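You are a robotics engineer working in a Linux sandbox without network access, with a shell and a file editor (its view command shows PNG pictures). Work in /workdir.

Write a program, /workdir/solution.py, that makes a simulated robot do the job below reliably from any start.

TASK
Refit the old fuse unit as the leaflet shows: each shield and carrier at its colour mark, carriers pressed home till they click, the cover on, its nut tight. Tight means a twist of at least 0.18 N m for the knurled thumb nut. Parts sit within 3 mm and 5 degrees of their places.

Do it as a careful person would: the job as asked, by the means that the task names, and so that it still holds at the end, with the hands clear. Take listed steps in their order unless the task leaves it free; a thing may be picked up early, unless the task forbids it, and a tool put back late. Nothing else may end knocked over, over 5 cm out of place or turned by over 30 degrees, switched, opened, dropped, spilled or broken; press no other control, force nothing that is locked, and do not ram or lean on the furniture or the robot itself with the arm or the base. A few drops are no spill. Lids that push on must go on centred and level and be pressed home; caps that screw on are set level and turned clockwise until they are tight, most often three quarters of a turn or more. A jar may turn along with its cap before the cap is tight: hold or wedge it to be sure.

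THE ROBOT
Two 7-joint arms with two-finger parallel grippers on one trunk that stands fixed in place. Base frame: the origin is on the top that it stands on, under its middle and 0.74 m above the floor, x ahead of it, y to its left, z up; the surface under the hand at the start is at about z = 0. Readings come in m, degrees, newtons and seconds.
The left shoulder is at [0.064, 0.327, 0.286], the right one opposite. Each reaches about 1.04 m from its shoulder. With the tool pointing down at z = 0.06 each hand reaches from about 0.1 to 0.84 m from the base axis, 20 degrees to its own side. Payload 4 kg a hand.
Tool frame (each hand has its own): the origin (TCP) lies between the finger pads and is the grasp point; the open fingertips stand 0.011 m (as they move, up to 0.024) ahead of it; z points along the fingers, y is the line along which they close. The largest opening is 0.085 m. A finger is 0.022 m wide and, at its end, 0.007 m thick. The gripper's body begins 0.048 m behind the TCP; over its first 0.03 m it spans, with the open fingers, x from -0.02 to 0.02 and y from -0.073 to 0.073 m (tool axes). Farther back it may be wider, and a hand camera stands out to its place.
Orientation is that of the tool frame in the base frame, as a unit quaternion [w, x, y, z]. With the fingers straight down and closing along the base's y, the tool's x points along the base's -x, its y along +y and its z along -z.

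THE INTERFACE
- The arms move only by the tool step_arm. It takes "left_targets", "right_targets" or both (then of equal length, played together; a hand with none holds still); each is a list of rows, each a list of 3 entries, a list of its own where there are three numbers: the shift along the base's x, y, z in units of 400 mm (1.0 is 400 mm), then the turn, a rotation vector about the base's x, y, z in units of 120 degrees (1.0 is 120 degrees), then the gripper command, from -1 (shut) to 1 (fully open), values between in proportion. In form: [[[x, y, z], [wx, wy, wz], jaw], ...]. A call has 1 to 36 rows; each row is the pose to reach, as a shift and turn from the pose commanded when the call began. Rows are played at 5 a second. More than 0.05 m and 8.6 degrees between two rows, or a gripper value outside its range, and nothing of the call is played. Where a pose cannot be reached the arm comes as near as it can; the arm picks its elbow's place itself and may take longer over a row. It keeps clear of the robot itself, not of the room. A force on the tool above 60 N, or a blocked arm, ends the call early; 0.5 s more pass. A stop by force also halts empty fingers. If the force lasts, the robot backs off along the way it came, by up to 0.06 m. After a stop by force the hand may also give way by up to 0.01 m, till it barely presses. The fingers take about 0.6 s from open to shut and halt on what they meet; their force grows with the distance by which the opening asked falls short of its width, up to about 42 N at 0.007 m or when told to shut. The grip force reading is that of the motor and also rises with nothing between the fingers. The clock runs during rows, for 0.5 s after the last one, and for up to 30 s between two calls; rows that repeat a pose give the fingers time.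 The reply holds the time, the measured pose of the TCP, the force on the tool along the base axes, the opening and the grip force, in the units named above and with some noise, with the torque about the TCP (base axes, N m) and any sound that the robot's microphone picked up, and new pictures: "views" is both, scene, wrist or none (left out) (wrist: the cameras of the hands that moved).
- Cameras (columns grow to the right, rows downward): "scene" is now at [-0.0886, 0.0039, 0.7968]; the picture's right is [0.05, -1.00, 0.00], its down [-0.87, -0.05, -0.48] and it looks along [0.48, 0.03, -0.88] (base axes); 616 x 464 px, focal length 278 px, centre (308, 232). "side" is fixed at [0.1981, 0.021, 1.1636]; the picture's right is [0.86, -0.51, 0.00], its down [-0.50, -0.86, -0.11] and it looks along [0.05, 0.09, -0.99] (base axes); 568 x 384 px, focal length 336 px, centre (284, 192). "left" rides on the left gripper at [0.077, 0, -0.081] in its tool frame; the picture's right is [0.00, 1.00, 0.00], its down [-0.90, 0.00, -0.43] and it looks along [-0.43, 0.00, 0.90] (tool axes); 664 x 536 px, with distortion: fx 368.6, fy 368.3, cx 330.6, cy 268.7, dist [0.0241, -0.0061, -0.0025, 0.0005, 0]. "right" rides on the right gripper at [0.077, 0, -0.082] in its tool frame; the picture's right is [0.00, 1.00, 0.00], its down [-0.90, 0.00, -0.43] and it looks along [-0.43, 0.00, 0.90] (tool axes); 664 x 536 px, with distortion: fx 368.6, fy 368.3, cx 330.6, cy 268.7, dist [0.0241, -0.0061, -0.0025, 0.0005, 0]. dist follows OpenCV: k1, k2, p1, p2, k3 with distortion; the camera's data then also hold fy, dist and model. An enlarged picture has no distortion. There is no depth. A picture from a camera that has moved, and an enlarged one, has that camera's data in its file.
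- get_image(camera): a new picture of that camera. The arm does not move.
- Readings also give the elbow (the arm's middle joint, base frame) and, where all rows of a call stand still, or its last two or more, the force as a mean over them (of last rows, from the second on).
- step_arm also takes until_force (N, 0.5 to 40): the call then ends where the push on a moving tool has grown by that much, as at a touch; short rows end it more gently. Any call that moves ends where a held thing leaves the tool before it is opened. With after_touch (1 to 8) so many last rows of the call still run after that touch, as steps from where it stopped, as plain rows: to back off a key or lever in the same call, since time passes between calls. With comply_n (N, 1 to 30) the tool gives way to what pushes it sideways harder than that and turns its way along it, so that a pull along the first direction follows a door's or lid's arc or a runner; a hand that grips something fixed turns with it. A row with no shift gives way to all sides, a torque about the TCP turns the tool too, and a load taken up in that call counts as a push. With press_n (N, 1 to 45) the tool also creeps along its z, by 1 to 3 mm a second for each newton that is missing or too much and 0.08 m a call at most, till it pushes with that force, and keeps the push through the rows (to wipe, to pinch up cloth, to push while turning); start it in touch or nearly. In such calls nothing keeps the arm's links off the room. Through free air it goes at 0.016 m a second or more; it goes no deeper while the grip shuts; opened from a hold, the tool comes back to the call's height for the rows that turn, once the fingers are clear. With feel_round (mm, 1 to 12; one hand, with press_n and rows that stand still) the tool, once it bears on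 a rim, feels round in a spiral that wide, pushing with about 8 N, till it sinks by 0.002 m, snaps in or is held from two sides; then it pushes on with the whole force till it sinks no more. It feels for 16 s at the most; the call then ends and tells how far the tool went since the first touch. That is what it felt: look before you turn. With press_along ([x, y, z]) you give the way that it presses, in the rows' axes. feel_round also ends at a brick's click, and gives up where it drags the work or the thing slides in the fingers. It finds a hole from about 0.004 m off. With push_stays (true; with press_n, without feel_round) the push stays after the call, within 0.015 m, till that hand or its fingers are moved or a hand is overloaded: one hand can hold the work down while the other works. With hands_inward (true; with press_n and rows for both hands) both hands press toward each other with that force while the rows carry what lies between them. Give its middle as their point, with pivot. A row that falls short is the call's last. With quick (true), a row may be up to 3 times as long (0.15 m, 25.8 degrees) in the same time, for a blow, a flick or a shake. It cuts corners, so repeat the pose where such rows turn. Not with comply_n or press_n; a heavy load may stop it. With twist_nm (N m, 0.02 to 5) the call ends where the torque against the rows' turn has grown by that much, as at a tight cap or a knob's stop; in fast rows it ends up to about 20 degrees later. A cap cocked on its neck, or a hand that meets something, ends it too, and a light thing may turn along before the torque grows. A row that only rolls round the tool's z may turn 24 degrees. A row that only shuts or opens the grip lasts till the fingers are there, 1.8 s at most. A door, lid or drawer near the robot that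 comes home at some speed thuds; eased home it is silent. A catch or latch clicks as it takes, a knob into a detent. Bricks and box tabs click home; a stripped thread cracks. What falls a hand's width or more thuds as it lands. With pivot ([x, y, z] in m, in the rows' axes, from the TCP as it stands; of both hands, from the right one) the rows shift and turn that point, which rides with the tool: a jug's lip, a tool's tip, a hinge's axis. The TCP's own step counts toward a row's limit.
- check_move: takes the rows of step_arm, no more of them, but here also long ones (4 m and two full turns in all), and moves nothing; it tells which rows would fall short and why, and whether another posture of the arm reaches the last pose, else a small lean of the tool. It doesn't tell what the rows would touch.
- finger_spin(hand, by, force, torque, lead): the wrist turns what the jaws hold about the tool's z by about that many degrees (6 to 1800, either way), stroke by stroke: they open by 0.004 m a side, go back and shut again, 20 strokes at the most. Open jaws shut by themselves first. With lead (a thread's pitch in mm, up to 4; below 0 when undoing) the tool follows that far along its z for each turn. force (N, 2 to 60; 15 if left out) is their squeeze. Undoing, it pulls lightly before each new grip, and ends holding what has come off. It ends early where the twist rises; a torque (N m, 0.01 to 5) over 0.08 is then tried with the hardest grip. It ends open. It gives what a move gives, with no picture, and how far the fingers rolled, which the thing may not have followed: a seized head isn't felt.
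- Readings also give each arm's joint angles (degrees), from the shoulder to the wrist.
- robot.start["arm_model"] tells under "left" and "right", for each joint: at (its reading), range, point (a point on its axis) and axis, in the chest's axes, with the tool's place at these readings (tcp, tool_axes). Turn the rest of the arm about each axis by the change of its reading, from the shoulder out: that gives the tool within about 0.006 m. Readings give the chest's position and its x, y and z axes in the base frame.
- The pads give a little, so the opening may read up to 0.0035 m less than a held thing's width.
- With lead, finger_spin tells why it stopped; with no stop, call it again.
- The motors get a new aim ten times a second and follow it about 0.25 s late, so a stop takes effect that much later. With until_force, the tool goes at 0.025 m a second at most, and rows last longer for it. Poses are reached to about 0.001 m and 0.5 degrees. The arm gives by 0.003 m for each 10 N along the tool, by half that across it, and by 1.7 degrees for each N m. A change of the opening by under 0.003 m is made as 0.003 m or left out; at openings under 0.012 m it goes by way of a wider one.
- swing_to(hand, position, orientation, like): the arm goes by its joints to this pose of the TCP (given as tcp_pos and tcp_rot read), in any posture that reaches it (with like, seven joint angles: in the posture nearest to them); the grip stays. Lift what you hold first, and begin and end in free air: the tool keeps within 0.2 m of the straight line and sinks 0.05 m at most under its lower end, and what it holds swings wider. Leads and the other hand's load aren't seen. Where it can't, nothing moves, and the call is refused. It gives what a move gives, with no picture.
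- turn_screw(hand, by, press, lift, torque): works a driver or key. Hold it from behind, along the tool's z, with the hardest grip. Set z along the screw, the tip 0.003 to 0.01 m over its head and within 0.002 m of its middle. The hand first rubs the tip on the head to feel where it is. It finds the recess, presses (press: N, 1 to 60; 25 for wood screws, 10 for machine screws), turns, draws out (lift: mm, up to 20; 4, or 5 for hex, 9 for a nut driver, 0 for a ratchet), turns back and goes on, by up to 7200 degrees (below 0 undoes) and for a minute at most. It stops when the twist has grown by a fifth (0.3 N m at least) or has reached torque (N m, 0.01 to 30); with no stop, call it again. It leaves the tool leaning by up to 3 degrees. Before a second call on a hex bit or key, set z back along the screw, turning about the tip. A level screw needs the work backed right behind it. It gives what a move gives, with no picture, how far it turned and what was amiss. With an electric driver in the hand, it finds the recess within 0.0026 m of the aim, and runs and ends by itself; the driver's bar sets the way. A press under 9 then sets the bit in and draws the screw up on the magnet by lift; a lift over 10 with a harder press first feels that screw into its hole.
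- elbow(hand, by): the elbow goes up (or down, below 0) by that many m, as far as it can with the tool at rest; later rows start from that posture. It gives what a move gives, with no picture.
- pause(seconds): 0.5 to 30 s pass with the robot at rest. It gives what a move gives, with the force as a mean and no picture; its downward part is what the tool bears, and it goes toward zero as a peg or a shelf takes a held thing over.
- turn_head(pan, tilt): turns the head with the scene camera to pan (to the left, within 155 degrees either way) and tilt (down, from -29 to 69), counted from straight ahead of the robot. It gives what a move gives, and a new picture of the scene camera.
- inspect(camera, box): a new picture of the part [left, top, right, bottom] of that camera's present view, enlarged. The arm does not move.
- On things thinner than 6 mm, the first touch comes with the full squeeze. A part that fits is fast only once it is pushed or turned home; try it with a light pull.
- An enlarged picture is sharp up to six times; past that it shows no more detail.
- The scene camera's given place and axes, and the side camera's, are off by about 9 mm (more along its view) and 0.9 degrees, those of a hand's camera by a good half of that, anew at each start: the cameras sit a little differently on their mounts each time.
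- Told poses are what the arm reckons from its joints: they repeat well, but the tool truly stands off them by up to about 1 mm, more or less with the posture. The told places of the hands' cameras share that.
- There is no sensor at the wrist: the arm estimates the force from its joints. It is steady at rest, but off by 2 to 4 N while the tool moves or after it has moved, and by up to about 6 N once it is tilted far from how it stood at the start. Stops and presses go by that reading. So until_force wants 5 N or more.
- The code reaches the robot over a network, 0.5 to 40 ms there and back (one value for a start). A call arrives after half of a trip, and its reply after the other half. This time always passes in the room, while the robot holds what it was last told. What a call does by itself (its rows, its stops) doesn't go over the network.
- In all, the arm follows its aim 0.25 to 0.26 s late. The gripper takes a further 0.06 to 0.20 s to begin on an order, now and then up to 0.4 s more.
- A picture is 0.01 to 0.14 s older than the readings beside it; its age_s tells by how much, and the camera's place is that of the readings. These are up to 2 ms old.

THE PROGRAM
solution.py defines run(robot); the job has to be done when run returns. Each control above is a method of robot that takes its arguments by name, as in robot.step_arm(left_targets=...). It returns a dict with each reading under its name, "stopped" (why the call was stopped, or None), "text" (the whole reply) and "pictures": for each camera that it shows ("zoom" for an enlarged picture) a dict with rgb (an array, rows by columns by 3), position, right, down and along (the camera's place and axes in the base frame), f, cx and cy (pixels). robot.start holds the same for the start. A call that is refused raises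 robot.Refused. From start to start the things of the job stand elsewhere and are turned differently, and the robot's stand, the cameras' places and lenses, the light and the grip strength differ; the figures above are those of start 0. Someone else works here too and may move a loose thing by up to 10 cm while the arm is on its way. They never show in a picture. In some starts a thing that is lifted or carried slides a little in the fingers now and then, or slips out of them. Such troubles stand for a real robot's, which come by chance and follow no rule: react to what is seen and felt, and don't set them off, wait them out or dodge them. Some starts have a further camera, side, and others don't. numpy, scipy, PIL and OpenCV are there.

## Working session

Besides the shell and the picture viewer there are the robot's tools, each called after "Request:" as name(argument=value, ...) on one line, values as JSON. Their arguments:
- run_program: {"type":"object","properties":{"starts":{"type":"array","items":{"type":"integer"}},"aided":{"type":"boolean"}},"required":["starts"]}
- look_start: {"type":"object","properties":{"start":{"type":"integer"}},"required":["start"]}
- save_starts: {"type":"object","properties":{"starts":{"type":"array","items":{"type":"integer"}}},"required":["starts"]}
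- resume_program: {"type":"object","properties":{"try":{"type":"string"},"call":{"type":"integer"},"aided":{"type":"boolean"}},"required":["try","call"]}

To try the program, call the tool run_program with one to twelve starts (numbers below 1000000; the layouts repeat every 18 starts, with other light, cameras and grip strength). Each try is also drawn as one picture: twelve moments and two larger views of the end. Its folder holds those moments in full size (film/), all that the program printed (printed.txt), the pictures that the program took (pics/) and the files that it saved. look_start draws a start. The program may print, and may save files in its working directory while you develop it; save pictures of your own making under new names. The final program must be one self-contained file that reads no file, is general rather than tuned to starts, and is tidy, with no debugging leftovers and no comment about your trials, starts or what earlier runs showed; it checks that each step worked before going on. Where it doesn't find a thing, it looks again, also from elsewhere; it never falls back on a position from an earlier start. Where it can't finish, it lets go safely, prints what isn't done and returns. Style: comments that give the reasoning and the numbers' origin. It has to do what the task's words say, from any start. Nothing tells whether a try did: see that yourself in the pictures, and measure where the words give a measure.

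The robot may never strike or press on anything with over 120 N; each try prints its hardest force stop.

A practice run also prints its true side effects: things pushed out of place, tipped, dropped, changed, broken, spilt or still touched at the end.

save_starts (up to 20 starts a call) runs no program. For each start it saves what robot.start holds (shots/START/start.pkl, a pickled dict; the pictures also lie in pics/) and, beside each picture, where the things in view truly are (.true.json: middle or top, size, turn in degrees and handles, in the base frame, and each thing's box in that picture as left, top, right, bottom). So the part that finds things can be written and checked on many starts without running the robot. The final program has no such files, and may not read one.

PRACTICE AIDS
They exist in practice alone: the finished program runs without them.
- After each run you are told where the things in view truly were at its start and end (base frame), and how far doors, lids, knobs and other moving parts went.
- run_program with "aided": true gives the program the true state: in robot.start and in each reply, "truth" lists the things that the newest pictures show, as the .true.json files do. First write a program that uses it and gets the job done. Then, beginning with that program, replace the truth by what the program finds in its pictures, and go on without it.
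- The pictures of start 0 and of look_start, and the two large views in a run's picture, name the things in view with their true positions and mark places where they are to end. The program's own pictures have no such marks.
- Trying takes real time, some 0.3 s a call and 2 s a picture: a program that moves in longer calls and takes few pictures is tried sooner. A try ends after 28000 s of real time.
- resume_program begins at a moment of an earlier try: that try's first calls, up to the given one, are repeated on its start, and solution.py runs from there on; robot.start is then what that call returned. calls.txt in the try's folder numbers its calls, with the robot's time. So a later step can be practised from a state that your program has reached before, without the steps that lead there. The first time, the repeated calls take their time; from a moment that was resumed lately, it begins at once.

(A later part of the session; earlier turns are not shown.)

```bash
cd /workdir && cat src/i_job.py
```

```text
# ---------------------------------------------------------------------------- the job

THREAD_PITCH = 0.8   # millimetres; the nut goes down 5.4 mm in 6.7 turns
TIGHTENING = 0.25    # N m; the job asks for 0.18
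SEATED = 1.6 * MM    # how far off its seat's height a part may feel; the arm itself is off by up to 1 mm


def in_seat(pose, seat):
    """Whether a part stands upright within a seat's outline, either way round, at whatever height."""
    step = inverse(seat) @ pose
    return np.linalg.norm(step[:2, 3]) < 4 * MM and abs(step[2, 2]) > math.cos(6 * DEG)


class Job(Scout):
    """Takes the parts, one by one, to their seats."""

    def __init__(self, robot):
        super().__init__(robot)
        self.colours = None      # of the six ways
        self.attempt = None      # the arm, and the tool pose that it is now making for

    def seat(self, kind, colour):
        way = WAYS[self.colours.index(colour)] * MM if colour else 0
        return self.bench.unit @ frame((way, 0, kind.seat_height))

    def undone(self):
        """The parts that are not yet fitted, in the leaflet's order."""
        return [part for part in PARTS if not (self.bench.known(*part) and self.bench.known(*part).seated)]

    # ------------------------------------------------------------------------ taking a part

    def come_over(self, thing, move):
        arm = move.pick.arm
        self.attempt = arm, thing.pose @ inverse(move.pick.grip.pose)
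        arm.set_fingers(move.pick.opening)
        self.travel(arm, move.start)

    def approach(self, thing, seat):
        """Bring a hand over a part, and see it there with a hand's camera. Gives the part and its move."""
        part = thing.kind, thing.colour
        move = self.planner.next_move(thing, seat)
        for _ in range(4):
            self.come_over(thing, move)
            # The part may have been moved in the meantime, so only what is seen now counts.
            before, before.match = thing, 0.0
            seen = self.bench.study(move.pick.arm.look())
            if not any(each is self.bench.known(*part) and each.match > 0.5 for each in seen):
                self.peek(before.place)
            self.bench.forget(before)
            thing = self.find(*part)
            move = self.planner.next_move(thing, seat)
            if np.linalg.norm(thing.place - before.place) < 25 * MM:
                self.come_over(thing, move)
                return thing, move
        raise Setback(f"the {thing} is not seen in the same place twice")

    def take(self, thing, pick):
        """Come down round a part, grip it and lift it."""
        arm, tool = pick.arm, thing.pose @ inverse(pick.grip.pose)
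        arm.line(frame(pick.lift) @ tool)
        if not arm.dip(tool):
            raise Setback(f"the fingers met something by the {thing}")
        arm.settle(tool)
        arm.set_fingers(0)
        if abs(arm.opening - pick.grip.width) > 2.5 * MM:
            arm.set_fingers(pick.opening)
            raise Setback(f"the fingers did not close on the {thing}")
        # The pads have centred and squared it; along them it sits where the hand really came to.
        held = pick.grip.pose.copy()
        held[[0, 2], 3] = (inverse(arm.pose) @ thing.pose)[[0, 2], 3]
        self.bench.forget(thing)
        arm.load, arm.grip = thing, replace(pick.grip, pose=held)
        arm.retreat()

    def measure_load(self, arm, view):
        """Find how the load now sits in the fingers. Gives how far it has slid and turned, if it shows."""
        before = arm.grip.pose
        held = fit_load(view, arm.load.kind, arm.pose, before, arm.opening)
        if held is None:
            return math.inf, math.inf
        arm.grip = replace(arm.grip, pose=held)
        return apart(before, held)

    # ------------------------------------------------------------------------ putting it down

    def height_over(self, arm, goal):
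        return (arm.pose @ arm.grip.pose)[2, 3] - goal[2, 3]

    def lower(self, arm, goal, hover, force=TOUCH):
        """Lower the load toward a goal until it bears. Gives how high over the goal it then is."""
        tool = goal @ inverse(arm.grip.pose)
        arm.line(raised(tool, RISE))
        # The arm strays by up to 1 mm on its way; a halt just before the touch takes that out.
        if arm.dip(raised(tool, hover)):
            arm.settle(raised(tool, hover))
            arm.dip(raised(arm.pose, -hover), force, stride=3 * MM)
            arm.bear_down(force)
        return self.height_over(arm, goal)

    def let_go(self, arm):
        thing = arm.unload()
        self.bench.things.append(thing)
        arm.set_fingers(arm.grip.width + SPARES[-1])
        arm.retreat()
        return thing

    def stand_down(self, arm, goal):
        """Stand the load on a free spot."""
        # Where it can't be seen how the load sits, it may hang lower than it did.
        slack = 5 * MM if self.measure_load(arm, arm.look())[0] < math.inf else 20 * MM
        if self.lower(arm, goal, slack) > slack:
            self.bench.bare &= np.linalg.norm(self.bench.cells - goal[:3, 3], axis=2) > 0.06
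            raise Setback(f"the spot for the {arm.load} is not free")
        self.let_go(arm)

    def aim(self, arm, goal):
        """Measure the load and its seat in one view, so that the camera's errors cancel. Gives the seat."""
        thing, view = arm.load, arm.look()
        slid, turned = self.measure_load(arm, view)
        # A crooked grip would tilt the fingers onto the unit; the nut must lie on the wrist's axis.
        if slid > 8 * MM or turned > (3 if thing.kind is NUT else 10) * DEG:
            raise Setback(f"the {thing} has slid in the fingers")
        if thing.kind is COVER:
            return goal    # it hides the unit
        error = self.bench.measure_unit(view) @ inverse(self.bench.unit)
        if thing.kind is CARRIER:
            # Its blades go through the shield, which has half a millimetre of play in its pocket.
            shield = error @ self.bench.known(SHIELD, thing.colour).pose
            pose, share = fit_thing(view, SHIELD, shield, spread_of((0.6, 0.6, 0.1), (0.1, 0.1, 0.6)),
                                    self.bench.screens())
            error = pose @ inverse(shield) @ error if share > 0.4 else error
        return error @ goal

    def enter(self, arm, goal):
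        """Bring the load into its seat, by sight and then by feel."""
        kind = arm.load.kind
        entered = kind.bears + max(SEATED, (kind.misses - kind.bears) / 4 * (kind is CARRIER))
        # The slots' chamfers guide the blades only under a firmer push.
        force = 14 if kind is CARRIER else TOUCH
        for _ in range(3):
            seat = self.aim(arm, goal)
            height = self.lower(arm, seat, kind.misses + 4 * MM, force)
            if entered < height < kind.misses + 3 * MM:
                arm.bear_down(force, rows=6, feel_round=3)
            if kind is COVER and SEATED / 2 < self.height_over(arm, seat) < 5 * MM:
                # An end may ride on one of the ribs that flank it; a turn to and fro lets it drop.
                arm.rows(np.outer([0.5, 1, 0.5, 0, -0.5, -1, -0.5, 0, 0], [0, 0, 0, 0, 0, DEG]), press_n=force)
            if self.height_over(arm, seat) < entered:
                return
            arm.retreat()
        raise Setback(f"the {arm.load} does not go in")

    # ------------------------------------------------------------------------ driving it home

    def check(self, arm, thing, seat):
        """Make sure by sight that a part is in its seat, now that the hand has left it."""
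        pose, share = fit_thing(arm.look(), thing.kind, raised(seat, thing.kind.bears),
                                spread_of((2, 2, 2), (0.5, 0.5, 2)), self.bench.screens())
        if share < 0.4 or not in_seat(pose, seat) or apart(pose, seat)[1] > 4 * DEG:
            arm.fallen = thing
            self.bench.forget(thing)
            raise Setback(f"the {thing} is not in its seat")

    def start_thread(self, arm):
        """Give the nut a first turn about its own axis, so that it is on the thread when the hand leaves it."""
        nut = nudged(arm.pose @ arm.grip.pose, spread_of((0, 0, 0), (0, 0, -45)))
        arm.line(nut @ inverse(arm.grip.pose), press_n=5)

    def screw_down(self, arm, seat):
        """Spin the nut down its thread and tighten it."""
        # The fingertips stay 4 mm over the cover; the pads are long enough for all of the nut's way.
        place = seat[:3, 3] + (tip_reach(2 * NUT.half[0]) - NUT.grip_depth) * UP
        postures = self.planner.spinning_postures(arm, place)
        if not len(postures):
            raise Setback(f"the {arm.side} arm has no room to turn the nut")
        opening = 2 * NUT.half[0] + 10 * MM
        arm.set_fingers(opening)
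        self.travel(arm, postures[0])
        tool = frame_of(place, arm.pose[:3, 0], -UP)
        arm.line(raised(tool, RISE))
        # Left to itself, finger_spin winds the wrist to its limit, which swings the elbow far aside.
        # So it is asked for one stroke at a time; the thread takes about 20.
        for stroke in range(32):
            if not arm.dip(tool):
                raise Setback("the fingers met something by the nut")
            # A weak grip may slip on the tight nut before the twist is reached; then a little less will do.
            arm.call(self.robot.finger_spin, hand=arm.side, by=120, lead=THREAD_PITCH,
                     torque=TIGHTENING if stroke < 26 else 0.2)
            # It is tight when a whole new stroke meets the twist at once.
            if "rose to the torque" in arm.reply["text"] and arm.reply["fingers rolled"] < 25:
                break
        else:
            raise Setback("the nut does not come tight")
        # The wrist's torque reading wanders by 0.15 N m, so turn on until the hardest grip slips.
        arm.line(tool)
        arm.set_fingers(0)
        arm.shift((0, 0, 0), (0, 0, -90 * DEG))
        arm.set_fingers(opening)
        arm.retreat()

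    def press(self, arm, kind, seat):
        """Press on a part's top with the shut fingertips. Gives how high it then stands over its seat."""
        top = carried(seat, (22 * MM * (kind is COVER), 0, kind.half[2]))    # between stud and handle
        tool = frame_of(top + tip_reach(0) * UP, arm.pose[:3, 0], -UP)
        arm.set_fingers(0)
        arm.line(raised(tool, arm.pose[2, 3] - tool[2, 3]))
        arm.dip(raised(tool, kind.bears))
        arm.bear_down(TOUCH)

        def height():
            return arm.pose[2, 3] - tool[2, 3]

        # Push fits take up to 45 N.
        for force in (25, 35, 45, 45) if kind is CARRIER else ():
            if SEATED < height() < kind.bears + 4 * MM:
                arm.bear_down(force, rows=8)
        found = height()
        arm.retreat()
        return found

    def secure(self, arm, thing, seat):
        """With the empty hand over a part that is in its seat: see that it is, and drive it home."""
        self.check(arm, thing, seat)
        if thing.kind is NUT:
            self.screw_down(arm, seat)
        height = self.press(arm, thing.kind, seat)
        if abs(height) > SEATED:
            raise Setback(f"the {thing} stands {height / MM:.1f} mm over its seat")
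        thing.pose, thing.seated = seat, True
        self.planner.failed.clear()

    # ------------------------------------------------------------------------ the whole job

    def advance(self, kind, colour):
        """Move a part on by one step: to its seat if it can go there, else to a free spot."""
        self.glance()
        seat, thing = self.seat(kind, colour), self.find(kind, colour)
        if in_seat(thing.pose, seat) and thing.place[2] < seat[2, 3] + kind.bears + 2.5 * MM:
            move = self.planner.next_move(thing, seat)
            self.come_over(thing, move)
            self.secure(move.pick.arm, thing, seat)
            return
        thing, move = self.approach(thing, seat)
        arm = move.pick.arm
        self.take(thing, move.pick)
        self.glance()
        self.attempt = arm, move.goal @ inverse(arm.grip.pose)
        self.travel(arm, move.end)
        if not move.final:
            self.stand_down(arm, move.goal)
            return
        self.enter(arm, move.goal)
        if kind is NUT:
            self.start_thread(arm)
        self.let_go(arm)
        self.secure(arm, thing, seat)

    def empty(self, arm):
        """Bring a hand back into free air, and stand its load on a free spot."""
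        arm.retreat()
        if arm.load:
            move = self.planner.way_down(arm, self.seat(arm.load.kind, arm.load.colour))
            if move is None:
                raise Setback(f"no free spot for the {arm.load}")
            self.travel(arm, move.end)
            self.stand_down(arm, move.goal)

    def recover(self):
        """After a setback: get the hands empty and clear, and look for what has fallen."""
        if self.attempt:
            self.planner.failed.append(self.attempt)
        self.attempt = None
        for arm in self.arms:
            for _ in range(3):
                try:
                    self.empty(arm)
                    break
                except TROUBLES as reason:
                    print(f"Trying again: {reason}")
            if arm.load:
                arm.dip(raised(arm.pose, -arm.pose[2, 3]))
                self.let_go(arm)
            fallen, arm.fallen = arm.fallen, None
            if fallen:
                self.peek(fallen.place * [1, 1, 0])

    def work(self):
        """Fit the parts kind by kind. A part that gives trouble waits until the others have had their turn."""
        setbacks = dict.fromkeys(PARTS, 0)

        def remoteness(part):
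            """How far a part lies from the hand that is at work."""
            thing = self.bench.known(*part)
            arm = max(self.arms, key=lambda each: effort(each.posture, self.planner.parked[each]))
            return np.linalg.norm(thing.place - arm.pose[:3, 3]) if thing else math.inf

        # No part takes more than three moves, unless something goes wrong.
        for _ in range(5 * len(PARTS)):
            undone = self.undone()
            if not undone:
                return
            part = min((part for part in undone if part[0] is undone[0][0]),
                       key=lambda part: (setbacks[part], remoteness(part)))
            if setbacks[part] > 5:
                return
            try:
                if setbacks[part] > 1:
                    self.survey()
                self.advance(*part)
            except TROUBLES as reason:
                print(f"Trying again: {reason}")
                setbacks[part] += 1
                self.recover()

    def do(self):
        for _ in range(3):
            try:
                self.colours = self.prepare()
                break
            except TROUBLES as reason:
                print(f"Trying again: {reason}")
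        else:
            return
        self.work()
        self.park(self.arms)


def run(robot):
    job = Job(robot)
    try:
        job.do()
    except TROUBLES as reason:
        print(f"Stopped: {reason}")
    undone = [f"{colour} {kind.name}".strip() for kind, colour in job.undone()]
    print("Not done: " + ", ".join(undone) if undone else "The fuse unit is refitted.")
```

```bash
cd /workdir && cat src/g_plan.py
```

```text
# ---------------------------------------------------------------------------- planning

RISE = 80 * MM       # the hand comes down to a part or a seat, and leaves it, over this height
SPARES = (22 * MM, 14 * MM, 8 * MM)    # how much wider than a part the fingers open, the best first
HALF_TURN = yawed(math.pi)


@dataclass(eq=False)
class Grip:
    """A way to hold a part."""
    pose: np.ndarray     # of the part, in the tool frame
    width: float         # between the pads
    lean: float          # of the hand, as the part is taken
    by_ends: bool        # along its y, as it must be held to be fitted
    flaw: float          # 0 for a deep grip on its middle, about 1 for each way in which it is not


@dataclass(eq=False)
class Pick:
    """A way for an arm to get at a part."""
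    arm: Arm
    grip: Grip
    opening: float       # of the fingers as they come down
    lift: np.ndarray     # from the grip's place to where the hand comes from and goes back to
    postures: np.ndarray  # that the arm may have there


@dataclass(eq=False)
class Move:
    """A part's way from where it lies to a seat or to a free spot."""
    pick: Pick
    start: np.ndarray    # the posture over the part
    goal: np.ndarray     # the part's pose when it is let go
    end: np.ndarray      # the posture over the goal
    cost: float
    final: bool = False  # the goal is its seat


def turns_left(kind, pose):
    """How many quarter turns a part needs to stand upright."""
    up = pose[2, 2]
    return 0 if up > 0.7 or (kind.reversible and up < -0.7) else 2 if up < -0.7 else 1


def squared(pose):
    """The pose with the axis that is nearest to upright made truly so."""
    nearest = np.argmax(np.abs(pose[2, :3]))
    axis = pose[:3, nearest] * np.sign(pose[2, nearest])
    turn = Rotation.align_vectors(UP, axis)[0].as_rotvec()
    return nudged(pose, np.append(np.zeros(3), turn))


def grips_of(thing, solids, leans):
    """Ways to hold a part as it lies among solids: by two opposite upright faces, the hand leaning sideways."""
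    kind = thing.kind
    vertical = np.argmax(np.abs(thing.pose[2, :3]))
    up = np.eye(3)[vertical] * np.sign(thing.pose[2, vertical])
    closings = [np.eye(3)[axis] for axis in range(3) if axis != vertical and kind.half[axis] < 38 * MM]
    if kind is NUT:
        # The nut is taken across any level diameter; on its rim it has only one.
        up = up if vertical == 2 else normed(thing.pose[2, :3] * [1, 1, 0])
        closings = [np.append(way, 0) for way in circle(12)[:6]] if vertical == 2 else [np.cross(up, UP)]
    floor = (kind.corners @ up).min()
    for closing, lean, camera_side in itertools.product(closings, leans, (1, -1)):
        side, angle = np.cross(up, closing) * (1 if lean >= 0 else -1), abs(lean) * DEG
        width = 2 * (kind.half[0] if kind is NUT else np.abs(closing) @ kind.half)
        approach = side * math.sin(angle) - up * math.cos(angle)
        across = side * math.cos(angle) + up * math.sin(angle)
        # The pad's lowest corner stays 3.5 mm over the ground. As the hand leans, that corner
        # moves in under the part's middle, so that the pad keeps covering the face.
        depth = min(-floor - 3.5 * MM, kind.grip_depth + 8 * MM * math.sin(2 * angle))
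        # Where that is tight, as between a carrier's blades, a grip higher up or off the middle may do.
        variants = list(itertools.product((0,) if kind is NUT else (0, 5 * MM, -5 * MM, -9 * MM), (False, True)))
        corners = [(offset - PAD_HALF_WIDTH * math.cos(2 * angle)) * side - (depth / 2 - 1 * MM if high else depth) * up
                   for offset, high in variants]
        tools = np.array([frame_of(corner + PAD_HALF_WIDTH * across - tip_reach(width) * approach,
                                   camera_side * across, approach) for corner in corners])
        fingers = balls_at(hand_balls(width + SPARES[-1]), thing.pose @ tools)
        clear = gaps(fingers, solids + thing.solids()).min(0) > CLEAR
        for tool, (offset, high) in itertools.compress(zip(tools, variants), clear):
            yield Grip(inverse(tool), width, angle, kind is NUT or closing[1] == 1, abs(offset) / (5 * MM) + 0.65 * high)


class Planner:
    """Chooses the arm, the grip and the postures for a part's next move."""

    def __init__(self, bench):
        self.bench = bench
        self.failed = []     # arms, and tool poses in which they came to grief
        # An idle arm waits out at its own side, where it hides least from the head camera.
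        self.parked = {}
        for arm in bench.arms:
            outward = np.sign(arm.chain.shoulder[1])
            postures = arm.chain.postures(frame_of((0.07, outward * 0.7, 0.34), (0, outward, 0), -UP))
            self.parked[arm] = postures[np.argmin(np.abs(postures).sum(1))]

    def other(self, arm):
        return next(each for each in self.bench.arms if each is not arm)

    def obstacles(self, arm, but=None):
        return self.bench.obstacles(arm, self.parked[self.other(arm)], but)

    def delay(self, arm, postures):
        """The effort to bring an arm to postures, with that of parking the other arm first."""
        other = self.other(arm)
        return effort(arm.posture, postures) + effort(other.posture, self.parked[other])

    def shuns(self, arm, tool):
        return any(each is arm and np.less(apart(pose, tool), (8 * MM, 6 * DEG)).all() for each, pose in self.failed)

    def picks(self, thing, grip):
        """For each arm that can take a part in this grip, how; with the fingers as wide as there is room."""
        tool = thing.pose @ inverse(grip.pose)
        # Under an overhang, such as the mast's bracket, a part comes out slantwise from off the table.
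        slant = -normed(tool[:3, 2] * [1, 1, 0]) * (grip.lean > 0 and thing.kind.lowest(thing.pose) < 2 * MM)
        lifts = [RISE * UP] + [RISE * (UP + 0.7 * slant)] * bool(slant.any())
        for arm in self.bench.arms:
            if self.shuns(arm, tool):
                continue
            solids = self.obstacles(arm, but=thing)
            for lift, spare in itertools.product(lifts, SPARES):
                opening = min(grip.width + spare, FULL_OPENING)
                postures = arm.reach(tool, lift, hand_balls(opening), solids + thing.solids())
                way_out = np.array([frame(share * lift) @ tool for share in (0.4, 0.7, 1)])
                if len(postures) and gaps(balls_at(hand_balls(grip.width, thing.kind, grip), way_out), solids).min() > CLEAR:
                    yield Pick(arm, grip, opening, lift, postures)
                    break

    def grips(self, thing, leans=range(-70, 71, 10)):
        return grips_of(thing, self.bench.surroundings(but=thing), leans)

    def move_to(self, thing, pick, goal, final=False):
        """The cheapest move that lowers a part so taken to a goal and lets it go there, or None."""
        arm, grip = pick.arm, pick.grip
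        solids = self.obstacles(arm, but=thing)
        if final:
            # The fingertips go right down to the unit's face, so the unit itself doesn't count.
            solids = [solid for solid in solids if solid.corners[:, 2].max() > FACE_HEIGHT + 10 * MM]
        else:
            # There is a choice of spots, so take one with room to spare.
            solids = [solid if solid is TABLE else solid.grown(15 * MM) for solid in solids]
        opened = hand_balls(min(grip.width + SPARES[-1], FULL_OPENING))
        tool = goal @ inverse(grip.pose)
        ends = arm.reach(tool, RISE * UP, opened, solids)
        if not len(ends) or self.shuns(arm, tool):
            return None
        costs = self.delay(arm, pick.postures)[:, None] + effort(pick.postures[:, None], ends[None])
        start, end = np.unravel_index(np.argmin(costs), costs.shape)
        return Move(pick, pick.postures[start], goal, ends[end],
                    costs.min() - 60 * (pick.opening - grip.width), final)

    def passable(self, thing, move):
        arm, grip = move.pick.arm, move.pick.grip
        balls = hand_balls(grip.width, thing.kind, grip)
        return arm.route(move.start, move.end, balls, self.obstacles(arm, but=thing) + [CLUTTER]) is not None

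    def direct(self, thing, seat):
        """The cheapest move straight to the seat, or None."""
        if turns_left(thing.kind, thing.pose):
            return None
        # A part fits either way round, and a reversible one either way up.
        seat = seat @ OVER if thing.pose[2, 2] < 0 else seat
        grips = sorted((grip for grip in self.grips(thing, (0,)) if grip.by_ends and grip.flaw <= 1),
                       key=lambda grip: grip.flaw)
        for _, alike in itertools.groupby(grips, lambda grip: grip.flaw):
            moves = [self.move_to(thing, pick, goal, True) for grip in alike
                     for pick in self.picks(thing, grip) for goal in (seat, seat @ HALF_TURN)]
            for move in sorted(filter(None, moves), key=lambda move: move.cost):
                if self.passable(thing, move):
                    return move
        return None

    def stances(self, thing, grip):
        """How a part held so can be stood on the table: as it is, or a quarter turn about the closing line.

        Gives the hand's lean there, and the part's rotation.
        """
        tool = squared(thing.pose) @ inverse(grip.pose)
        for quarter in (0, -1, 1):
            turned = tool @ frame(turn=(0, quarter * math.pi / 2, 0))
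            stance = thing.kind.resting(turned @ grip.pose, 0, 0, 0)
            lowest = (balls_at(hand_balls(grip.width), (stance @ inverse(grip.pose))[None])[0] @ [0, 0, 1, -1]).min()
            lean = math.acos(np.clip(-turned[2, 2], -1, 1))
            if lean < 71 * DEG and lowest > CLEAR:
                yield lean, stance

    def leads_on(self, thing, pose, seat):
        """Whether a part, in this pose, could go straight to its seat, or else be turned toward upright."""
        present, thing.pose = thing.pose, pose
        left = turns_left(thing.kind, pose)
        try:
            if not left:
                return self.direct(thing, seat) is not None
            return any(turns_left(thing.kind, stance) < left and any(self.picks(thing, grip))
                       for grip in self.grips(thing, (-50, -40, 40, 50)) for _, stance in self.stances(thing, grip))
        finally:
            thing.pose = present

    def set_aside(self, thing, pick, stance, seat, fussy=True):
        """A move that stands a part, so turned, on a free spot; if fussy, one from which it can go on."""
        arm = pick.arm
        spots, room = self.bench.free_spots(np.linalg.norm(thing.kind.half[:2]) + 25 * MM)

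        def awkward(points, each):
            """How far places lie outside the ring, 0.28 to 0.62 m from its foot, that suits an arm."""
            span = np.linalg.norm((points - each.chain.shoulder)[..., :2], axis=-1)
            return np.maximum(np.abs(span - 0.45) - 0.17, 0)

        taker = min((arm, self.other(arm)), key=lambda each: max(awkward(seat[:3, 3], each), 0.05))
        # Best is a spot on the way, with room round it, that suits both arms and is well before the mast.
        costs = (np.linalg.norm(spots - thing.place, axis=1) + np.linalg.norm(spots - seat[:3, 3], axis=1) / 2
                 + 5 * np.maximum(0.11 - room, 0) + 4 * awkward(spots, arm) + 10 * awkward(spots, taker)
                 + 5 * np.maximum(0.16 - spots[:, 0], 0))
        blocked = 0
        for _ in range(min(8, len(spots))):
            spot = spots[np.argmin(costs)]
            # If this spot won't do, nor will its neighbours.
            costs[np.linalg.norm(spots - spot, axis=1) < 0.07] += 10
            moves = [self.move_to(thing, pick, thing.kind.resting(yawed(yaw * DEG) @ stance, *spot[:2], 0))
                     for yaw in range(0, 360, 30)]
            for move in sorted(filter(None, moves), key=lambda move: move.cost)[:4]:
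                if not fussy or self.leads_on(thing, move.goal, seat):
                    if self.passable(thing, move):
                        return move
                    blocked += 1
                    if blocked > 1:    # then the trouble lies at the start
                        return None
        return None

    def staging(self, thing, seat):
        """A move to a free spot that leaves the part as nearly upright as can be."""
        options = []
        for grip in self.grips(thing):
            # The less the hand leans the better, and with its camera up, where it sees the part well.
            camera_low = (thing.pose @ inverse(grip.pose))[2, 0] < -0.1
            drawbacks = grip.flaw + 0.5 * (not grip.by_ends) + 0.3 * camera_low
            options += [(turns_left(thing.kind, stance), max(grip.lean, lean) + drawbacks, grip, stance)
                        for lean, stance in self.stances(thing, grip)]
        failures = [0, 0, 0]
        for left, _, grip, stance in sorted(options, key=lambda option: option[:2]):
            if left <= turns_left(thing.kind, thing.pose) and failures[left] < 6:
                for pick in sorted(self.picks(thing, grip), key=lambda pick: self.delay(pick.arm, pick.postures).min()):
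                    move = self.set_aside(thing, pick, stance, seat)
                    if move:
                        return move
                    failures[left] += 1
        return None

    def next_move(self, thing, seat):
        move = self.direct(thing, seat) or self.staging(thing, seat)
        if move is None:
            # Rather try again what has failed than give up.
            self.failed.clear()
            raise Setback(f"no way to take the {thing}")
        return move

    def way_down(self, arm, seat):
        """A move that stands a hand's load on any free spot, or None."""
        thing, grip = replace(arm.load, pose=arm.pose @ arm.grip.pose), arm.grip
        pick = Pick(arm, grip, grip.width, RISE * UP, arm.posture[None])
        for _, stance in sorted(self.stances(thing, grip), key=lambda way: (turns_left(thing.kind, way[1]), way[0])):
            move = self.set_aside(thing, pick, stance, seat, fussy=False)
            if move:
                return move
        return None

    def spinning_postures(self, arm, place):
        """Postures over a place with the tool upright, the elbow up and the last joint near its middle."""
        solids = [solid for solid in self.obstacles(arm) if solid.corners[:, 2].max() > place[2]]
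        postures = np.vstack([arm.reach(frame_of(place, (*way, 0), -UP), RISE * UP, hand_balls(FULL_OPENING), solids)
                              for way in circle(12)])
        elbows = arm.chain.forward(postures)[1][:, 3, 2]
        # Turning the tool clockwise lowers the last joint's angle by about two thirds as much.
        return postures[np.argsort(np.abs(postures[:, 6] - 40 * DEG) - 10 * elbows)]

    def viewpoint(self, arm, target, distance, yaw, lean=0.0):
        """Postures in which the hand's camera sees a target from so far, above the fingers.

        Yaw is the camera's side of the hand. The target shows 14 degrees off the tool's axis,
        in the middle of the part of the picture that the fingers leave free.
        """
        tool = frame_of(target, (math.cos(yaw), math.sin(yaw), 0), -UP) @ frame(turn=(0, lean, 0))
        ahead = arm.mount[:3, 3] + distance * np.array([-math.sin(14 * DEG), 0, math.cos(14 * DEG)])
        solids = placed(self.obstacles(arm) + [CLUTTER], frame(), 10 * MM)
        return arm.reach(tool @ frame(-ahead), np.zeros(3), arm.balls(), solids)
```

```bash
cd /workdir && cat src/f_bench.py src/h_scout.py
```

```text
# ---------------------------------------------------------------------------- the workplace

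CELL = 10 * MM
# Tints of the six colour marks, as View.tints gives them.
MARK_TINTS = {"white": (0.26, 0, 0.45), "grey": (0.24, 0.08, -0.1), "red": (1.4, -0.1, -1.1),
              "green": (-0.5, -0.5, -0.15), "blue": (-0.8, 0.65, -0.5), "yellow": (0.42, -1.2, 0.25)}


class Bench:
    """All that has been seen of the table, and of the things on it."""

    def __init__(self, arms):
        self.arms = arms
        self.unit = self.leaflet = None
        self.things = []
        # A grid over the table: which cells belong to it, and which were seen to be bare.
        x, y = np.meshgrid(np.arange(-0.1, 0.76, CELL), np.arange(-1.1, 1.1, CELL), indexing="ij")
        self.cells = np.dstack([x, y, np.zeros_like(x)])
        self.table = np.ones(x.shape, bool)
        self.bare = np.zeros(x.shape, bool)

    def known(self, kind, colour=""):
        """The best sighting of a thing, or None."""
        return max((thing for thing in self.things if (thing.kind, thing.colour) == (kind, colour)),
                   key=lambda thing: (thing.seated, thing.match), default=None)

    def held(self, kind):
        return any(arm.load and arm.load.kind is kind for arm in self.arms)

    def forget(self, thing):
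        self.things = [other for other in self.things if other is not thing]

    def fixtures(self):
        """The mast, the arms' feet, the unit and the leaflet, each with a margin for its place."""
        solids = placed(MAST + [solid for arm in self.arms for solid in arm.chain.foot], frame(), 6 * MM)
        if self.leaflet is None:
            # Before the first look: nothing is taller than the stud, but for the leaflet at the back.
            return solids + [box((0, 720), (-900, 900), (0, 110)), box((390, 720), (-900, 900), (0, 270))]
        return solids + placed(UNIT_SOLIDS, self.unit) + placed(LEAFLET_SOLIDS, self.leaflet, 15 * MM)

    def surroundings(self, but=None):
        """All that stands still, but for one thing."""
        return [TABLE, WALL] + self.fixtures() + [solid for thing in self.things if thing is not but
                                                  for solid in thing.solids(0 if thing.seated else 1 * MM)]

    def obstacles(self, arm, others, but=None):
        """What an arm must keep clear of, with the other arm in the posture `others`."""
        other, = (each for each in self.arms if each is not arm)
        return self.surroundings(but) + placed(other.chain.solids(others, FULL_OPENING), frame(), 25 * MM)

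    def footprint(self, solids):
        """The cells under the solids."""
        mask = np.zeros(self.bare.shape, np.uint8)
        origin = self.cells[0, 0]
        axes = np.array([self.cells[0, 1] - origin, self.cells[1, 0] - origin]) / CELL ** 2
        for solid in solids:
            fill(mask, cv2.convexHull(np.float32((solid.corners - origin) @ axes.T))[:, 0], 1)
        return mask > 0

    def standing(self):
        """The cells on which something is known to stand."""
        low = [solid for solid in self.fixtures() if solid.corners[:, 2].min() < 0.05]
        return self.footprint(low + [solid for thing in self.things for solid in thing.solids()])

    def within_reach(self):
        """The cells that an arm reaches with its tool pointing down, and from which it reaches the unit."""
        spans = [np.linalg.norm(self.cells[..., :2] - place[:2], axis=2)
                 for place in (self.unit[:3, 3], *(arm.chain.shoulder for arm in self.arms))]
        return (spans[0] < 0.75) & (np.minimum(spans[1], spans[2]) < 0.75)

    def unseen(self):
        """The patches of the table, large enough for a part, that no picture has shown."""
        behind_leaflet = self.footprint([box((0, 500), (-LEAFLET_HALF_WIDTH, LEAFLET_HALF_WIDTH), (0, 0)).at(self.leaflet)])
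        unseen = self.table & self.within_reach() & ~(self.bare | self.standing() | behind_leaflet)
        return cv2.morphologyEx(unseen.astype(np.uint8), cv2.MORPH_OPEN, np.ones((2, 2), np.uint8)) > 0

    def free_spots(self, room):
        """Places with so much bare table all round, and the room that each really has."""
        free = CELL * cv2.distanceTransform((self.bare & ~self.standing()).astype(np.uint8), cv2.DIST_L2, 5)
        spots, free = self.cells[::4, ::4], free[::4, ::4]
        return spots[free > room], free[free > room]

    def outline_table(self, view):
        """Take the table's extent from a view of all of it: the hull of its larger teal patches."""
        teal = cv2.morphologyEx(view.sample(view.table, self.cells).astype(np.uint8),
                                cv2.MORPH_OPEN, np.ones((7, 7), np.uint8))
        if teal.any():
            fill(teal, cv2.convexHull(cv2.findNonZero(teal))[:, 0], 1)
            self.table = teal > 0

    def follow_leaflet(self, view):
        """Find the leaflet in the head camera's whole picture, unless its last place fits that as well."""
        last, self.leaflet = self.leaflet, None
        classes = self.cleaned(view)
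        self.leaflet = sight_leaflet(view, classes)

        def conflicts(pose):
            """How many pixels show the table within its outline, or white outside it."""
            within = view.silhouette(placed(LEAFLET_SOLIDS, pose))
            return np.count_nonzero(np.where(within, classes == TEAL, classes == PALE))

        # With an arm before its foot, anything white may pass for it. A shift of 10 mm is about 600 pixels.
        if last is not None and (self.leaflet is None or conflicts(self.leaflet) > conflicts(last) - 600):
            self.leaflet = last

    def cleaned(self, view):
        """The view's colour classes without what could be mistaken for a loose thing."""
        classes = view.classes.copy()
        on_table = np.zeros(classes.shape, np.uint8)
        columns, rows = cv2.convexHull(cv2.findNonZero(self.table.astype(np.uint8)))[:, 0].T
        fill(on_table, view.hull(self.cells[rows, columns]), 1)
        robot = placed(MAST, frame(), 8 * MM) + [solid for arm in self.arms for solid in
                                                 arm.chain.foot + arm.chain.solids(arm.posture, arm.opening)]
        if self.leaflet is not None:
            corners = [solid.corners for solid in placed(LEAFLET_SOLIDS, self.leaflet, 8 * MM)]
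            fill(on_table, view.hull(np.vstack(corners)), 0)
        classes[(view.silhouette(robot) | (on_table == 0)) & ~view.table] = UNKNOWN
        # At a flat angle, parts hide each other and their places are uncertain.
        classes[~view.steep(56 * DEG)] = UNKNOWN
        classes[view.silhouette(placed([CASE, BOARD], self.unit, 6 * MM)) & np.isin(classes, (WOOD, BROWN))] = CREAM
        for thing in self.things:
            # A part may have fallen onto a seated one, so other colours stay. A carrier that is
            # missing may stand on its own shield.
            if thing.seated and (thing.kind is not SHIELD or self.known(CARRIER, thing.colour) or self.held(CARRIER)):
                others = [hue for hue in HUES if hue != hue_of(thing)]
                others += [PALE] * (hue_of(thing) in HUES)
                classes[view.silhouette(thing.solids(2 * MM)) & ~np.isin(classes, others)] = FITTED
        hidden = placed([SWITCH, LEVER, STUD, *MARKS], self.unit, 2 * MM)
        hidden += [solid.grown(1.5 * MM) for arm in self.arms for solid in arm.hand_solids()]
        classes[view.silhouette(hidden)] = UNKNOWN
        return classes

    def stands(self, view, kind, rest, pixel):
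        """Where a part's middle may be if it shows at this pixel, and the odds: one for each level that bears it."""
        height = kind.resting(rest, 0, 0, 0)[2, 3]
        upright = kind is CARRIER and rest is FLAT
        # Only after a fall would a part stand on a narrow face, or lie on top of something.
        odds = 1 if rest is FLAT or (kind is CARRIER and rest is ON_SIDE) else 0.8
        # Besides on a top: in a pocket, on a shield, or with the blades in a shield's or the holder's slots.
        in_unit = [-4] if kind is SHIELD and rest is FLAT else [-10, -4, 8] if upright else [8]
        supports = [(CASE.at(self.unit), [0, *in_unit])]
        supports += [(thing.solids()[0], [-18, 0] if upright and thing.kind is HOLDER else [0])
                     for thing in self.things if thing.kind in (HOLDER, COVER)]
        on_table = view.ground(pixel, height)
        places = [(on_table, odds)] if all(solid.grown(UP).distance(on_table) > 0 for solid, _ in supports) else []
        for solid, offsets in supports:
            for offset in offsets:
                place = view.ground(pixel, solid.corners[:, 2].max() + offset * MM + height)
                if solid.grown(UP).distance(place) < 3 * MM:
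                    places.append((place, odds * (1 if offset < 0 else 0.85)))
        return places

    def study(self, view, small=True):
        """Bring the list of things up to date with a view. Gives the things found in it."""
        classes = self.cleaned(view)
        self.bare |= view.sample(np.isin(classes, (TEAL, SHADE)), self.cells) & self.table
        evidence = classes.copy()
        large = [sight_large(view, classes, kind, self.known(kind)) for kind in (HOLDER, COVER)
                 if not (self.known(kind) and self.known(kind).seated)]
        found = self.merge(view, evidence, [thing for thing in large if thing], (HOLDER, COVER))
        if not small:
            return found
        if self.known(COVER):
            # The cover's sheen is pale, and would pass for a grey part.
            classes[view.silhouette(self.known(COVER).solids(3 * MM)) & np.isin(classes, (PALE, CREAM))] = WOOD
        parts = sight_parts(view, classes, self.stands)
        return found + self.merge(view, evidence, parts, (SHIELD, CARRIER, NUT))

    def merge(self, view, classes, found, kinds):
        """Weigh new sightings against old ones of these kinds; drop what is seen to be gone."""
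        fresh = list(found)
        for old in [thing for thing in self.things if thing.kind in kinds and not thing.seated]:
            own = hue_of(old)
            table = {**dict.fromkeys((TEAL, WOOD) if own == PALE else (TEAL, SHADE, WOOD, CREAM), -1), own: 1}
            filled, shown = coverage(view, layers(classes, table)[..., 0], old.solids()[:1])
            rivals = [new for new in fresh if hue_of(new) == own and (
                old.kind in (HOLDER, COVER) or np.linalg.norm(new.place - old.place) < 30 * MM)]
            if shown > 0.4 and filled < -0.5:
                self.forget(old)
            elif any(new.trust > 0.7 * old.trust for new in rivals):
                self.forget(old)
                for new in rivals:
                    new.add_shades(old.shades)
            else:
                for new in rivals:
                    fresh.remove(new)
                    old.add_shades(new.shades)
        self.things += fresh
        return found

    def screens(self):
        """What may hide the unit's edges or a part's."""
        return (placed([STUD, SWITCH, LEVER], self.unit, 1 * MM)
                + [solid.grown(1.5 * MM) for arm in self.arms for solid in arm.hand_solids()])

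    def measure_unit(self, view):
        """The unit's pose as this view has it, which takes in the small errors of the arm's posture.

        The parts that are in their seats count with it, in place of the edges that they cover.
        """
        seated = [(thing.kind, inverse(self.unit) @ thing.pose) for thing in self.things if thing.seated]
        edges = UNIT_EDGES
        for kind, pose in seated:
            body = kind.solids[0].at(pose)
            covered = signed_distance(edges["point"], body.pose, body.half, np.asarray(False)) < 3 * MM
            edges = np.concatenate([edges[~covered], moved_edges(kind.edges, pose)])
        cores = [core for kind, pose in seated for core in placed(kind.cores, pose)]
        loose = self.screens() + [solid for thing in self.things if not thing.seated for solid in thing.solids(1 * MM)]
        pose, share = fit_edges(view, edges, self.unit, spread_of((1, 1, 0.7), (0.15, 0.15, 0.2)),
                                lambda at: placed(cores, at) + loose)
        if share < 0.4:
            raise Setback("the unit cannot be made out")
        return pose

    def read_marks(self, views):
        """The colours of the six ways: the one-to-one match with the marks' tints."""
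        costs = np.zeros((len(MARKS), len(MARK_TINTS)))
        for view, (row, mark) in itertools.product(views, enumerate(MARKS)):
            inner = mark.at(self.unit).grown(np.array([-3, -2.5, 0]) * MM)
            if view.inside(view.pixels(inner.corners)).all():
                tint = np.median(view.tints[view.silhouette([inner])], 0)
                costs[row] += np.linalg.norm(np.array(list(MARK_TINTS.values())) - tint, axis=1)
        return [list(MARK_TINTS)[column] for column in linear_sum_assignment(costs)[1]]


def hue_of(thing):
    """The colour class of a thing's body."""
    by_kind = {HOLDER: WOOD, COVER: BROWN, NUT: YELLOW}
    return by_kind.get(thing.kind) or {name: hue for hue, name in HUES.items()}.get(thing.colour, PALE)


# ---------------------------------------------------------------------------- looking round

HEAD_TILT = 62       # degrees; this shows the table from the mast's foot to the leaflet
ZOOM = 3             # gives the head camera about a pixel to the millimetre
PARTS = [*itertools.product((SHIELD, CARRIER), MARK_TINTS), (COVER, ""), (NUT, "")]


class Scout:
    """Moves the arms through free air, and looks round with the head and both hands."""

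    def __init__(self, robot):
        self.robot = robot
        self.arms = [Arm(robot, side) for side in ("left", "right")]
        self.bench = Bench(self.arms)
        self.planner = Planner(self.bench)
        self.head_correction = None

    def go(self, arm, goal):
        """Take an arm to a posture by a clear way."""
        if np.abs(arm.posture - goal).max() < 3 * DEG:
            return
        solids = self.bench.obstacles(arm, self.planner.other(arm).posture, but=arm.load) + [CLUTTER]
        route = arm.route(arm.posture, goal, arm.balls(), solids)
        if route is None:
            raise Setback(f"no clear way for the {arm.side} arm")
        for posture in route:
            arm.swing(posture)

    def park(self, arms):
        for arm in arms:
            self.go(arm, self.planner.parked[arm])

    def travel(self, arm, postures):
        """Take an arm to the nearest of these postures, with the other arm out of its way."""
        postures = np.atleast_2d(postures)
        self.park([self.planner.other(arm)])
        self.go(arm, postures[np.argmin(effort(arm.posture, postures))])

    def head_view(self):
        return View(self.robot.get_image(camera="scene")["pictures"]["scene"], self.head_correction)

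    def glance(self):
        """Bring the large things up to date, since someone may have moved them into the arms' way."""
        view = self.head_view()
        self.bench.follow_leaflet(view)
        self.bench.study(view, small=False)
        return view

    def zoom(self, corner, opposite):
        window = np.rint([*corner, *opposite]).astype(int).tolist()
        return View(self.robot.inspect(camera="scene", box=window)["pictures"]["zoom"], self.head_correction)

    def outline(self):
        """Find the unit, the table and the leaflet roughly, in the head camera's whole picture."""
        bench = self.bench
        for pan in (0, 15, -15):
            self.robot.turn_head(pan=pan, tilt=HEAD_TILT)
            view = self.head_view()
            bench.unit = sight_unit(view)
            if bench.unit is not None:
                bench.outline_table(view)
                bench.follow_leaflet(view)
                if bench.leaflet is not None:
                    return view
        raise Setback("the unit or its leaflet is not in view")

    def calibrate_hand(self, arm):
        """Look at the unit from three sides to find where a hand's camera truly sits. Gives the views."""
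        bench, sightings = self.bench, []
        # Views from opposite sides tell an offset of the camera from one of the unit, views from
        # different heights tell it from a lean, and views of both ends give the camera's roll.
        stations = [self.planner.viewpoint(arm, carried(bench.unit, (along, 0, 0)), distance, yaw * DEG)
                    for along, distance, yaw in ((-0.08, 0.19, 90), (0, 0.29, 0), (0.08, 0.19, -90), (0, 0.29, 180))]
        stations = [postures for postures in stations if len(postures)]
        while stations and len(sightings) < 3:
            nearest = np.argmin([effort(arm.posture, postures).min() for postures in stations])
            try:
                self.travel(arm, stations.pop(nearest))
                view = arm.look()
                sightings.append((view, locate_unit(view, bench.unit)))
            except Setback as reason:
                print(f"Looking from elsewhere: {reason}")
        if len(sightings) < 2:
            raise Setback(f"the {arm.side} camera cannot be calibrated")
        arm.correction, bench.unit = calibrate(sightings, bench.unit)
        for view, _ in sightings:
            view.pose = view.told @ arm.correction
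        return [view for view, _ in sightings]

    def prepare(self):
        """Calibrate the three cameras on the unit and find the parts. Gives the ways' colours."""
        bench = self.bench
        self.park(self.arms)
        whole = self.outline()
        pixels = whole.pixels(CASE.at(bench.unit).corners)
        close = self.zoom(np.maximum(pixels.min(0) - 10, 0), np.minimum(pixels.max(0) + 10, whole.size))
        seen = locate_unit(close, bench.unit)
        views = [view for arm in self.arms for view in self.calibrate_hand(arm)]
        # The hands have now told where the unit truly is; all that the head saw is off alike.
        error = bench.unit @ inverse(seen)
        self.head_correction = inverse(whole.told) @ error @ whole.told
        whole.pose = error @ whole.told
        bench.outline_table(whole)
        bench.leaflet = error @ bench.leaflet
        self.search(PARTS)
        return bench.read_marks(views)

    def survey(self):
        """Go over the table with the head camera, in overlapping enlarged tiles."""
        bench = self.bench
        self.park(self.arms)
        bench.bare[:] = False
        whole = self.glance()
        size = np.array(whole.size)
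        tile = size / ZOOM
        pixels = np.clip(whole.pixels(bench.cells[bench.table & bench.within_reach()]), 0, size)
        first, last = pixels.min(0), np.maximum(pixels.max(0) - tile, pixels.min(0))
        # They overlap by a fifth, so that a part on a border is whole in one of them.
        counts = 1 + np.ceil((last - first) / (0.8 * tile)).astype(int)
        for corner in itertools.product(*map(np.linspace, first, last, counts)):
            bench.study(self.zoom(corner, np.minimum(corner + tile, size)))

    def peek(self, target):
        """Look at a place with whichever hand gets a clear view of it soonest."""
        fixtures, options = self.bench.fixtures(), []
        for arm, yaw, lean in itertools.product(self.arms, range(0, 360, 45), (0, -25, 25)):
            postures = self.planner.viewpoint(arm, target, 0.33, yaw * DEG, lean * DEG)
            if len(postures):
                eye = (arm.chain.forward(postures[0])[0][0] @ arm.mount)[:3, 3]
                around = target + 0.05 * np.column_stack([circle(8), np.zeros(8)])
                hidden = np.any([solid.hides(eye, around) for solid in fixtures], 0).mean()
                cost = self.planner.delay(arm, postures).min() + 12 * hidden + abs(lean) / 15
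                options.append((cost, arm, postures))
        for _, arm, postures in sorted(options, key=lambda option: option[0])[:4]:
            try:
                self.travel(arm, postures)
            except Setback as reason:
                print(f"Looking from elsewhere: {reason}")
            else:
                self.bench.study(arm.look())
                return

    def search(self, wanted):
        """Survey the table; then, while any of these parts is missing, peek where the head can't see."""
        self.survey()
        unseen = self.bench.unseen()
        for _ in range(12):
            unseen &= self.bench.unseen()
            if all(self.bench.known(*part) for part in wanted) or not unseen.any():
                return
            # The most promising place has much unseen table round it, and lies before the robot, near the unit.
            spans = np.linalg.norm(self.bench.cells - self.bench.unit[:3, 3], axis=2)
            likely = np.exp(-(spans / 0.55) ** 4 - ((self.bench.cells[..., 0] - 0.3) / 0.3) ** 6)
            promise = cv2.GaussianBlur(unseen * likely, (0, 0), 4) * unseen
            target = self.bench.cells.reshape(-1, 3)[np.argmax(promise)]
            unseen &= np.linalg.norm(self.bench.cells - target, axis=2) > 0.06
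            self.peek(target)

    def find(self, kind, colour, near=None):
        """A part's best sighting. If there is none, look near where it was, then everywhere."""
        if near is not None and not self.bench.known(kind, colour):
            self.peek(near)
        if not self.bench.known(kind, colour):
            self.search([(kind, colour)])
        if not self.bench.known(kind, colour):
            raise Setback(f"the {colour} {kind.name} is nowhere to be seen")
        return self.bench.known(kind, colour)
```

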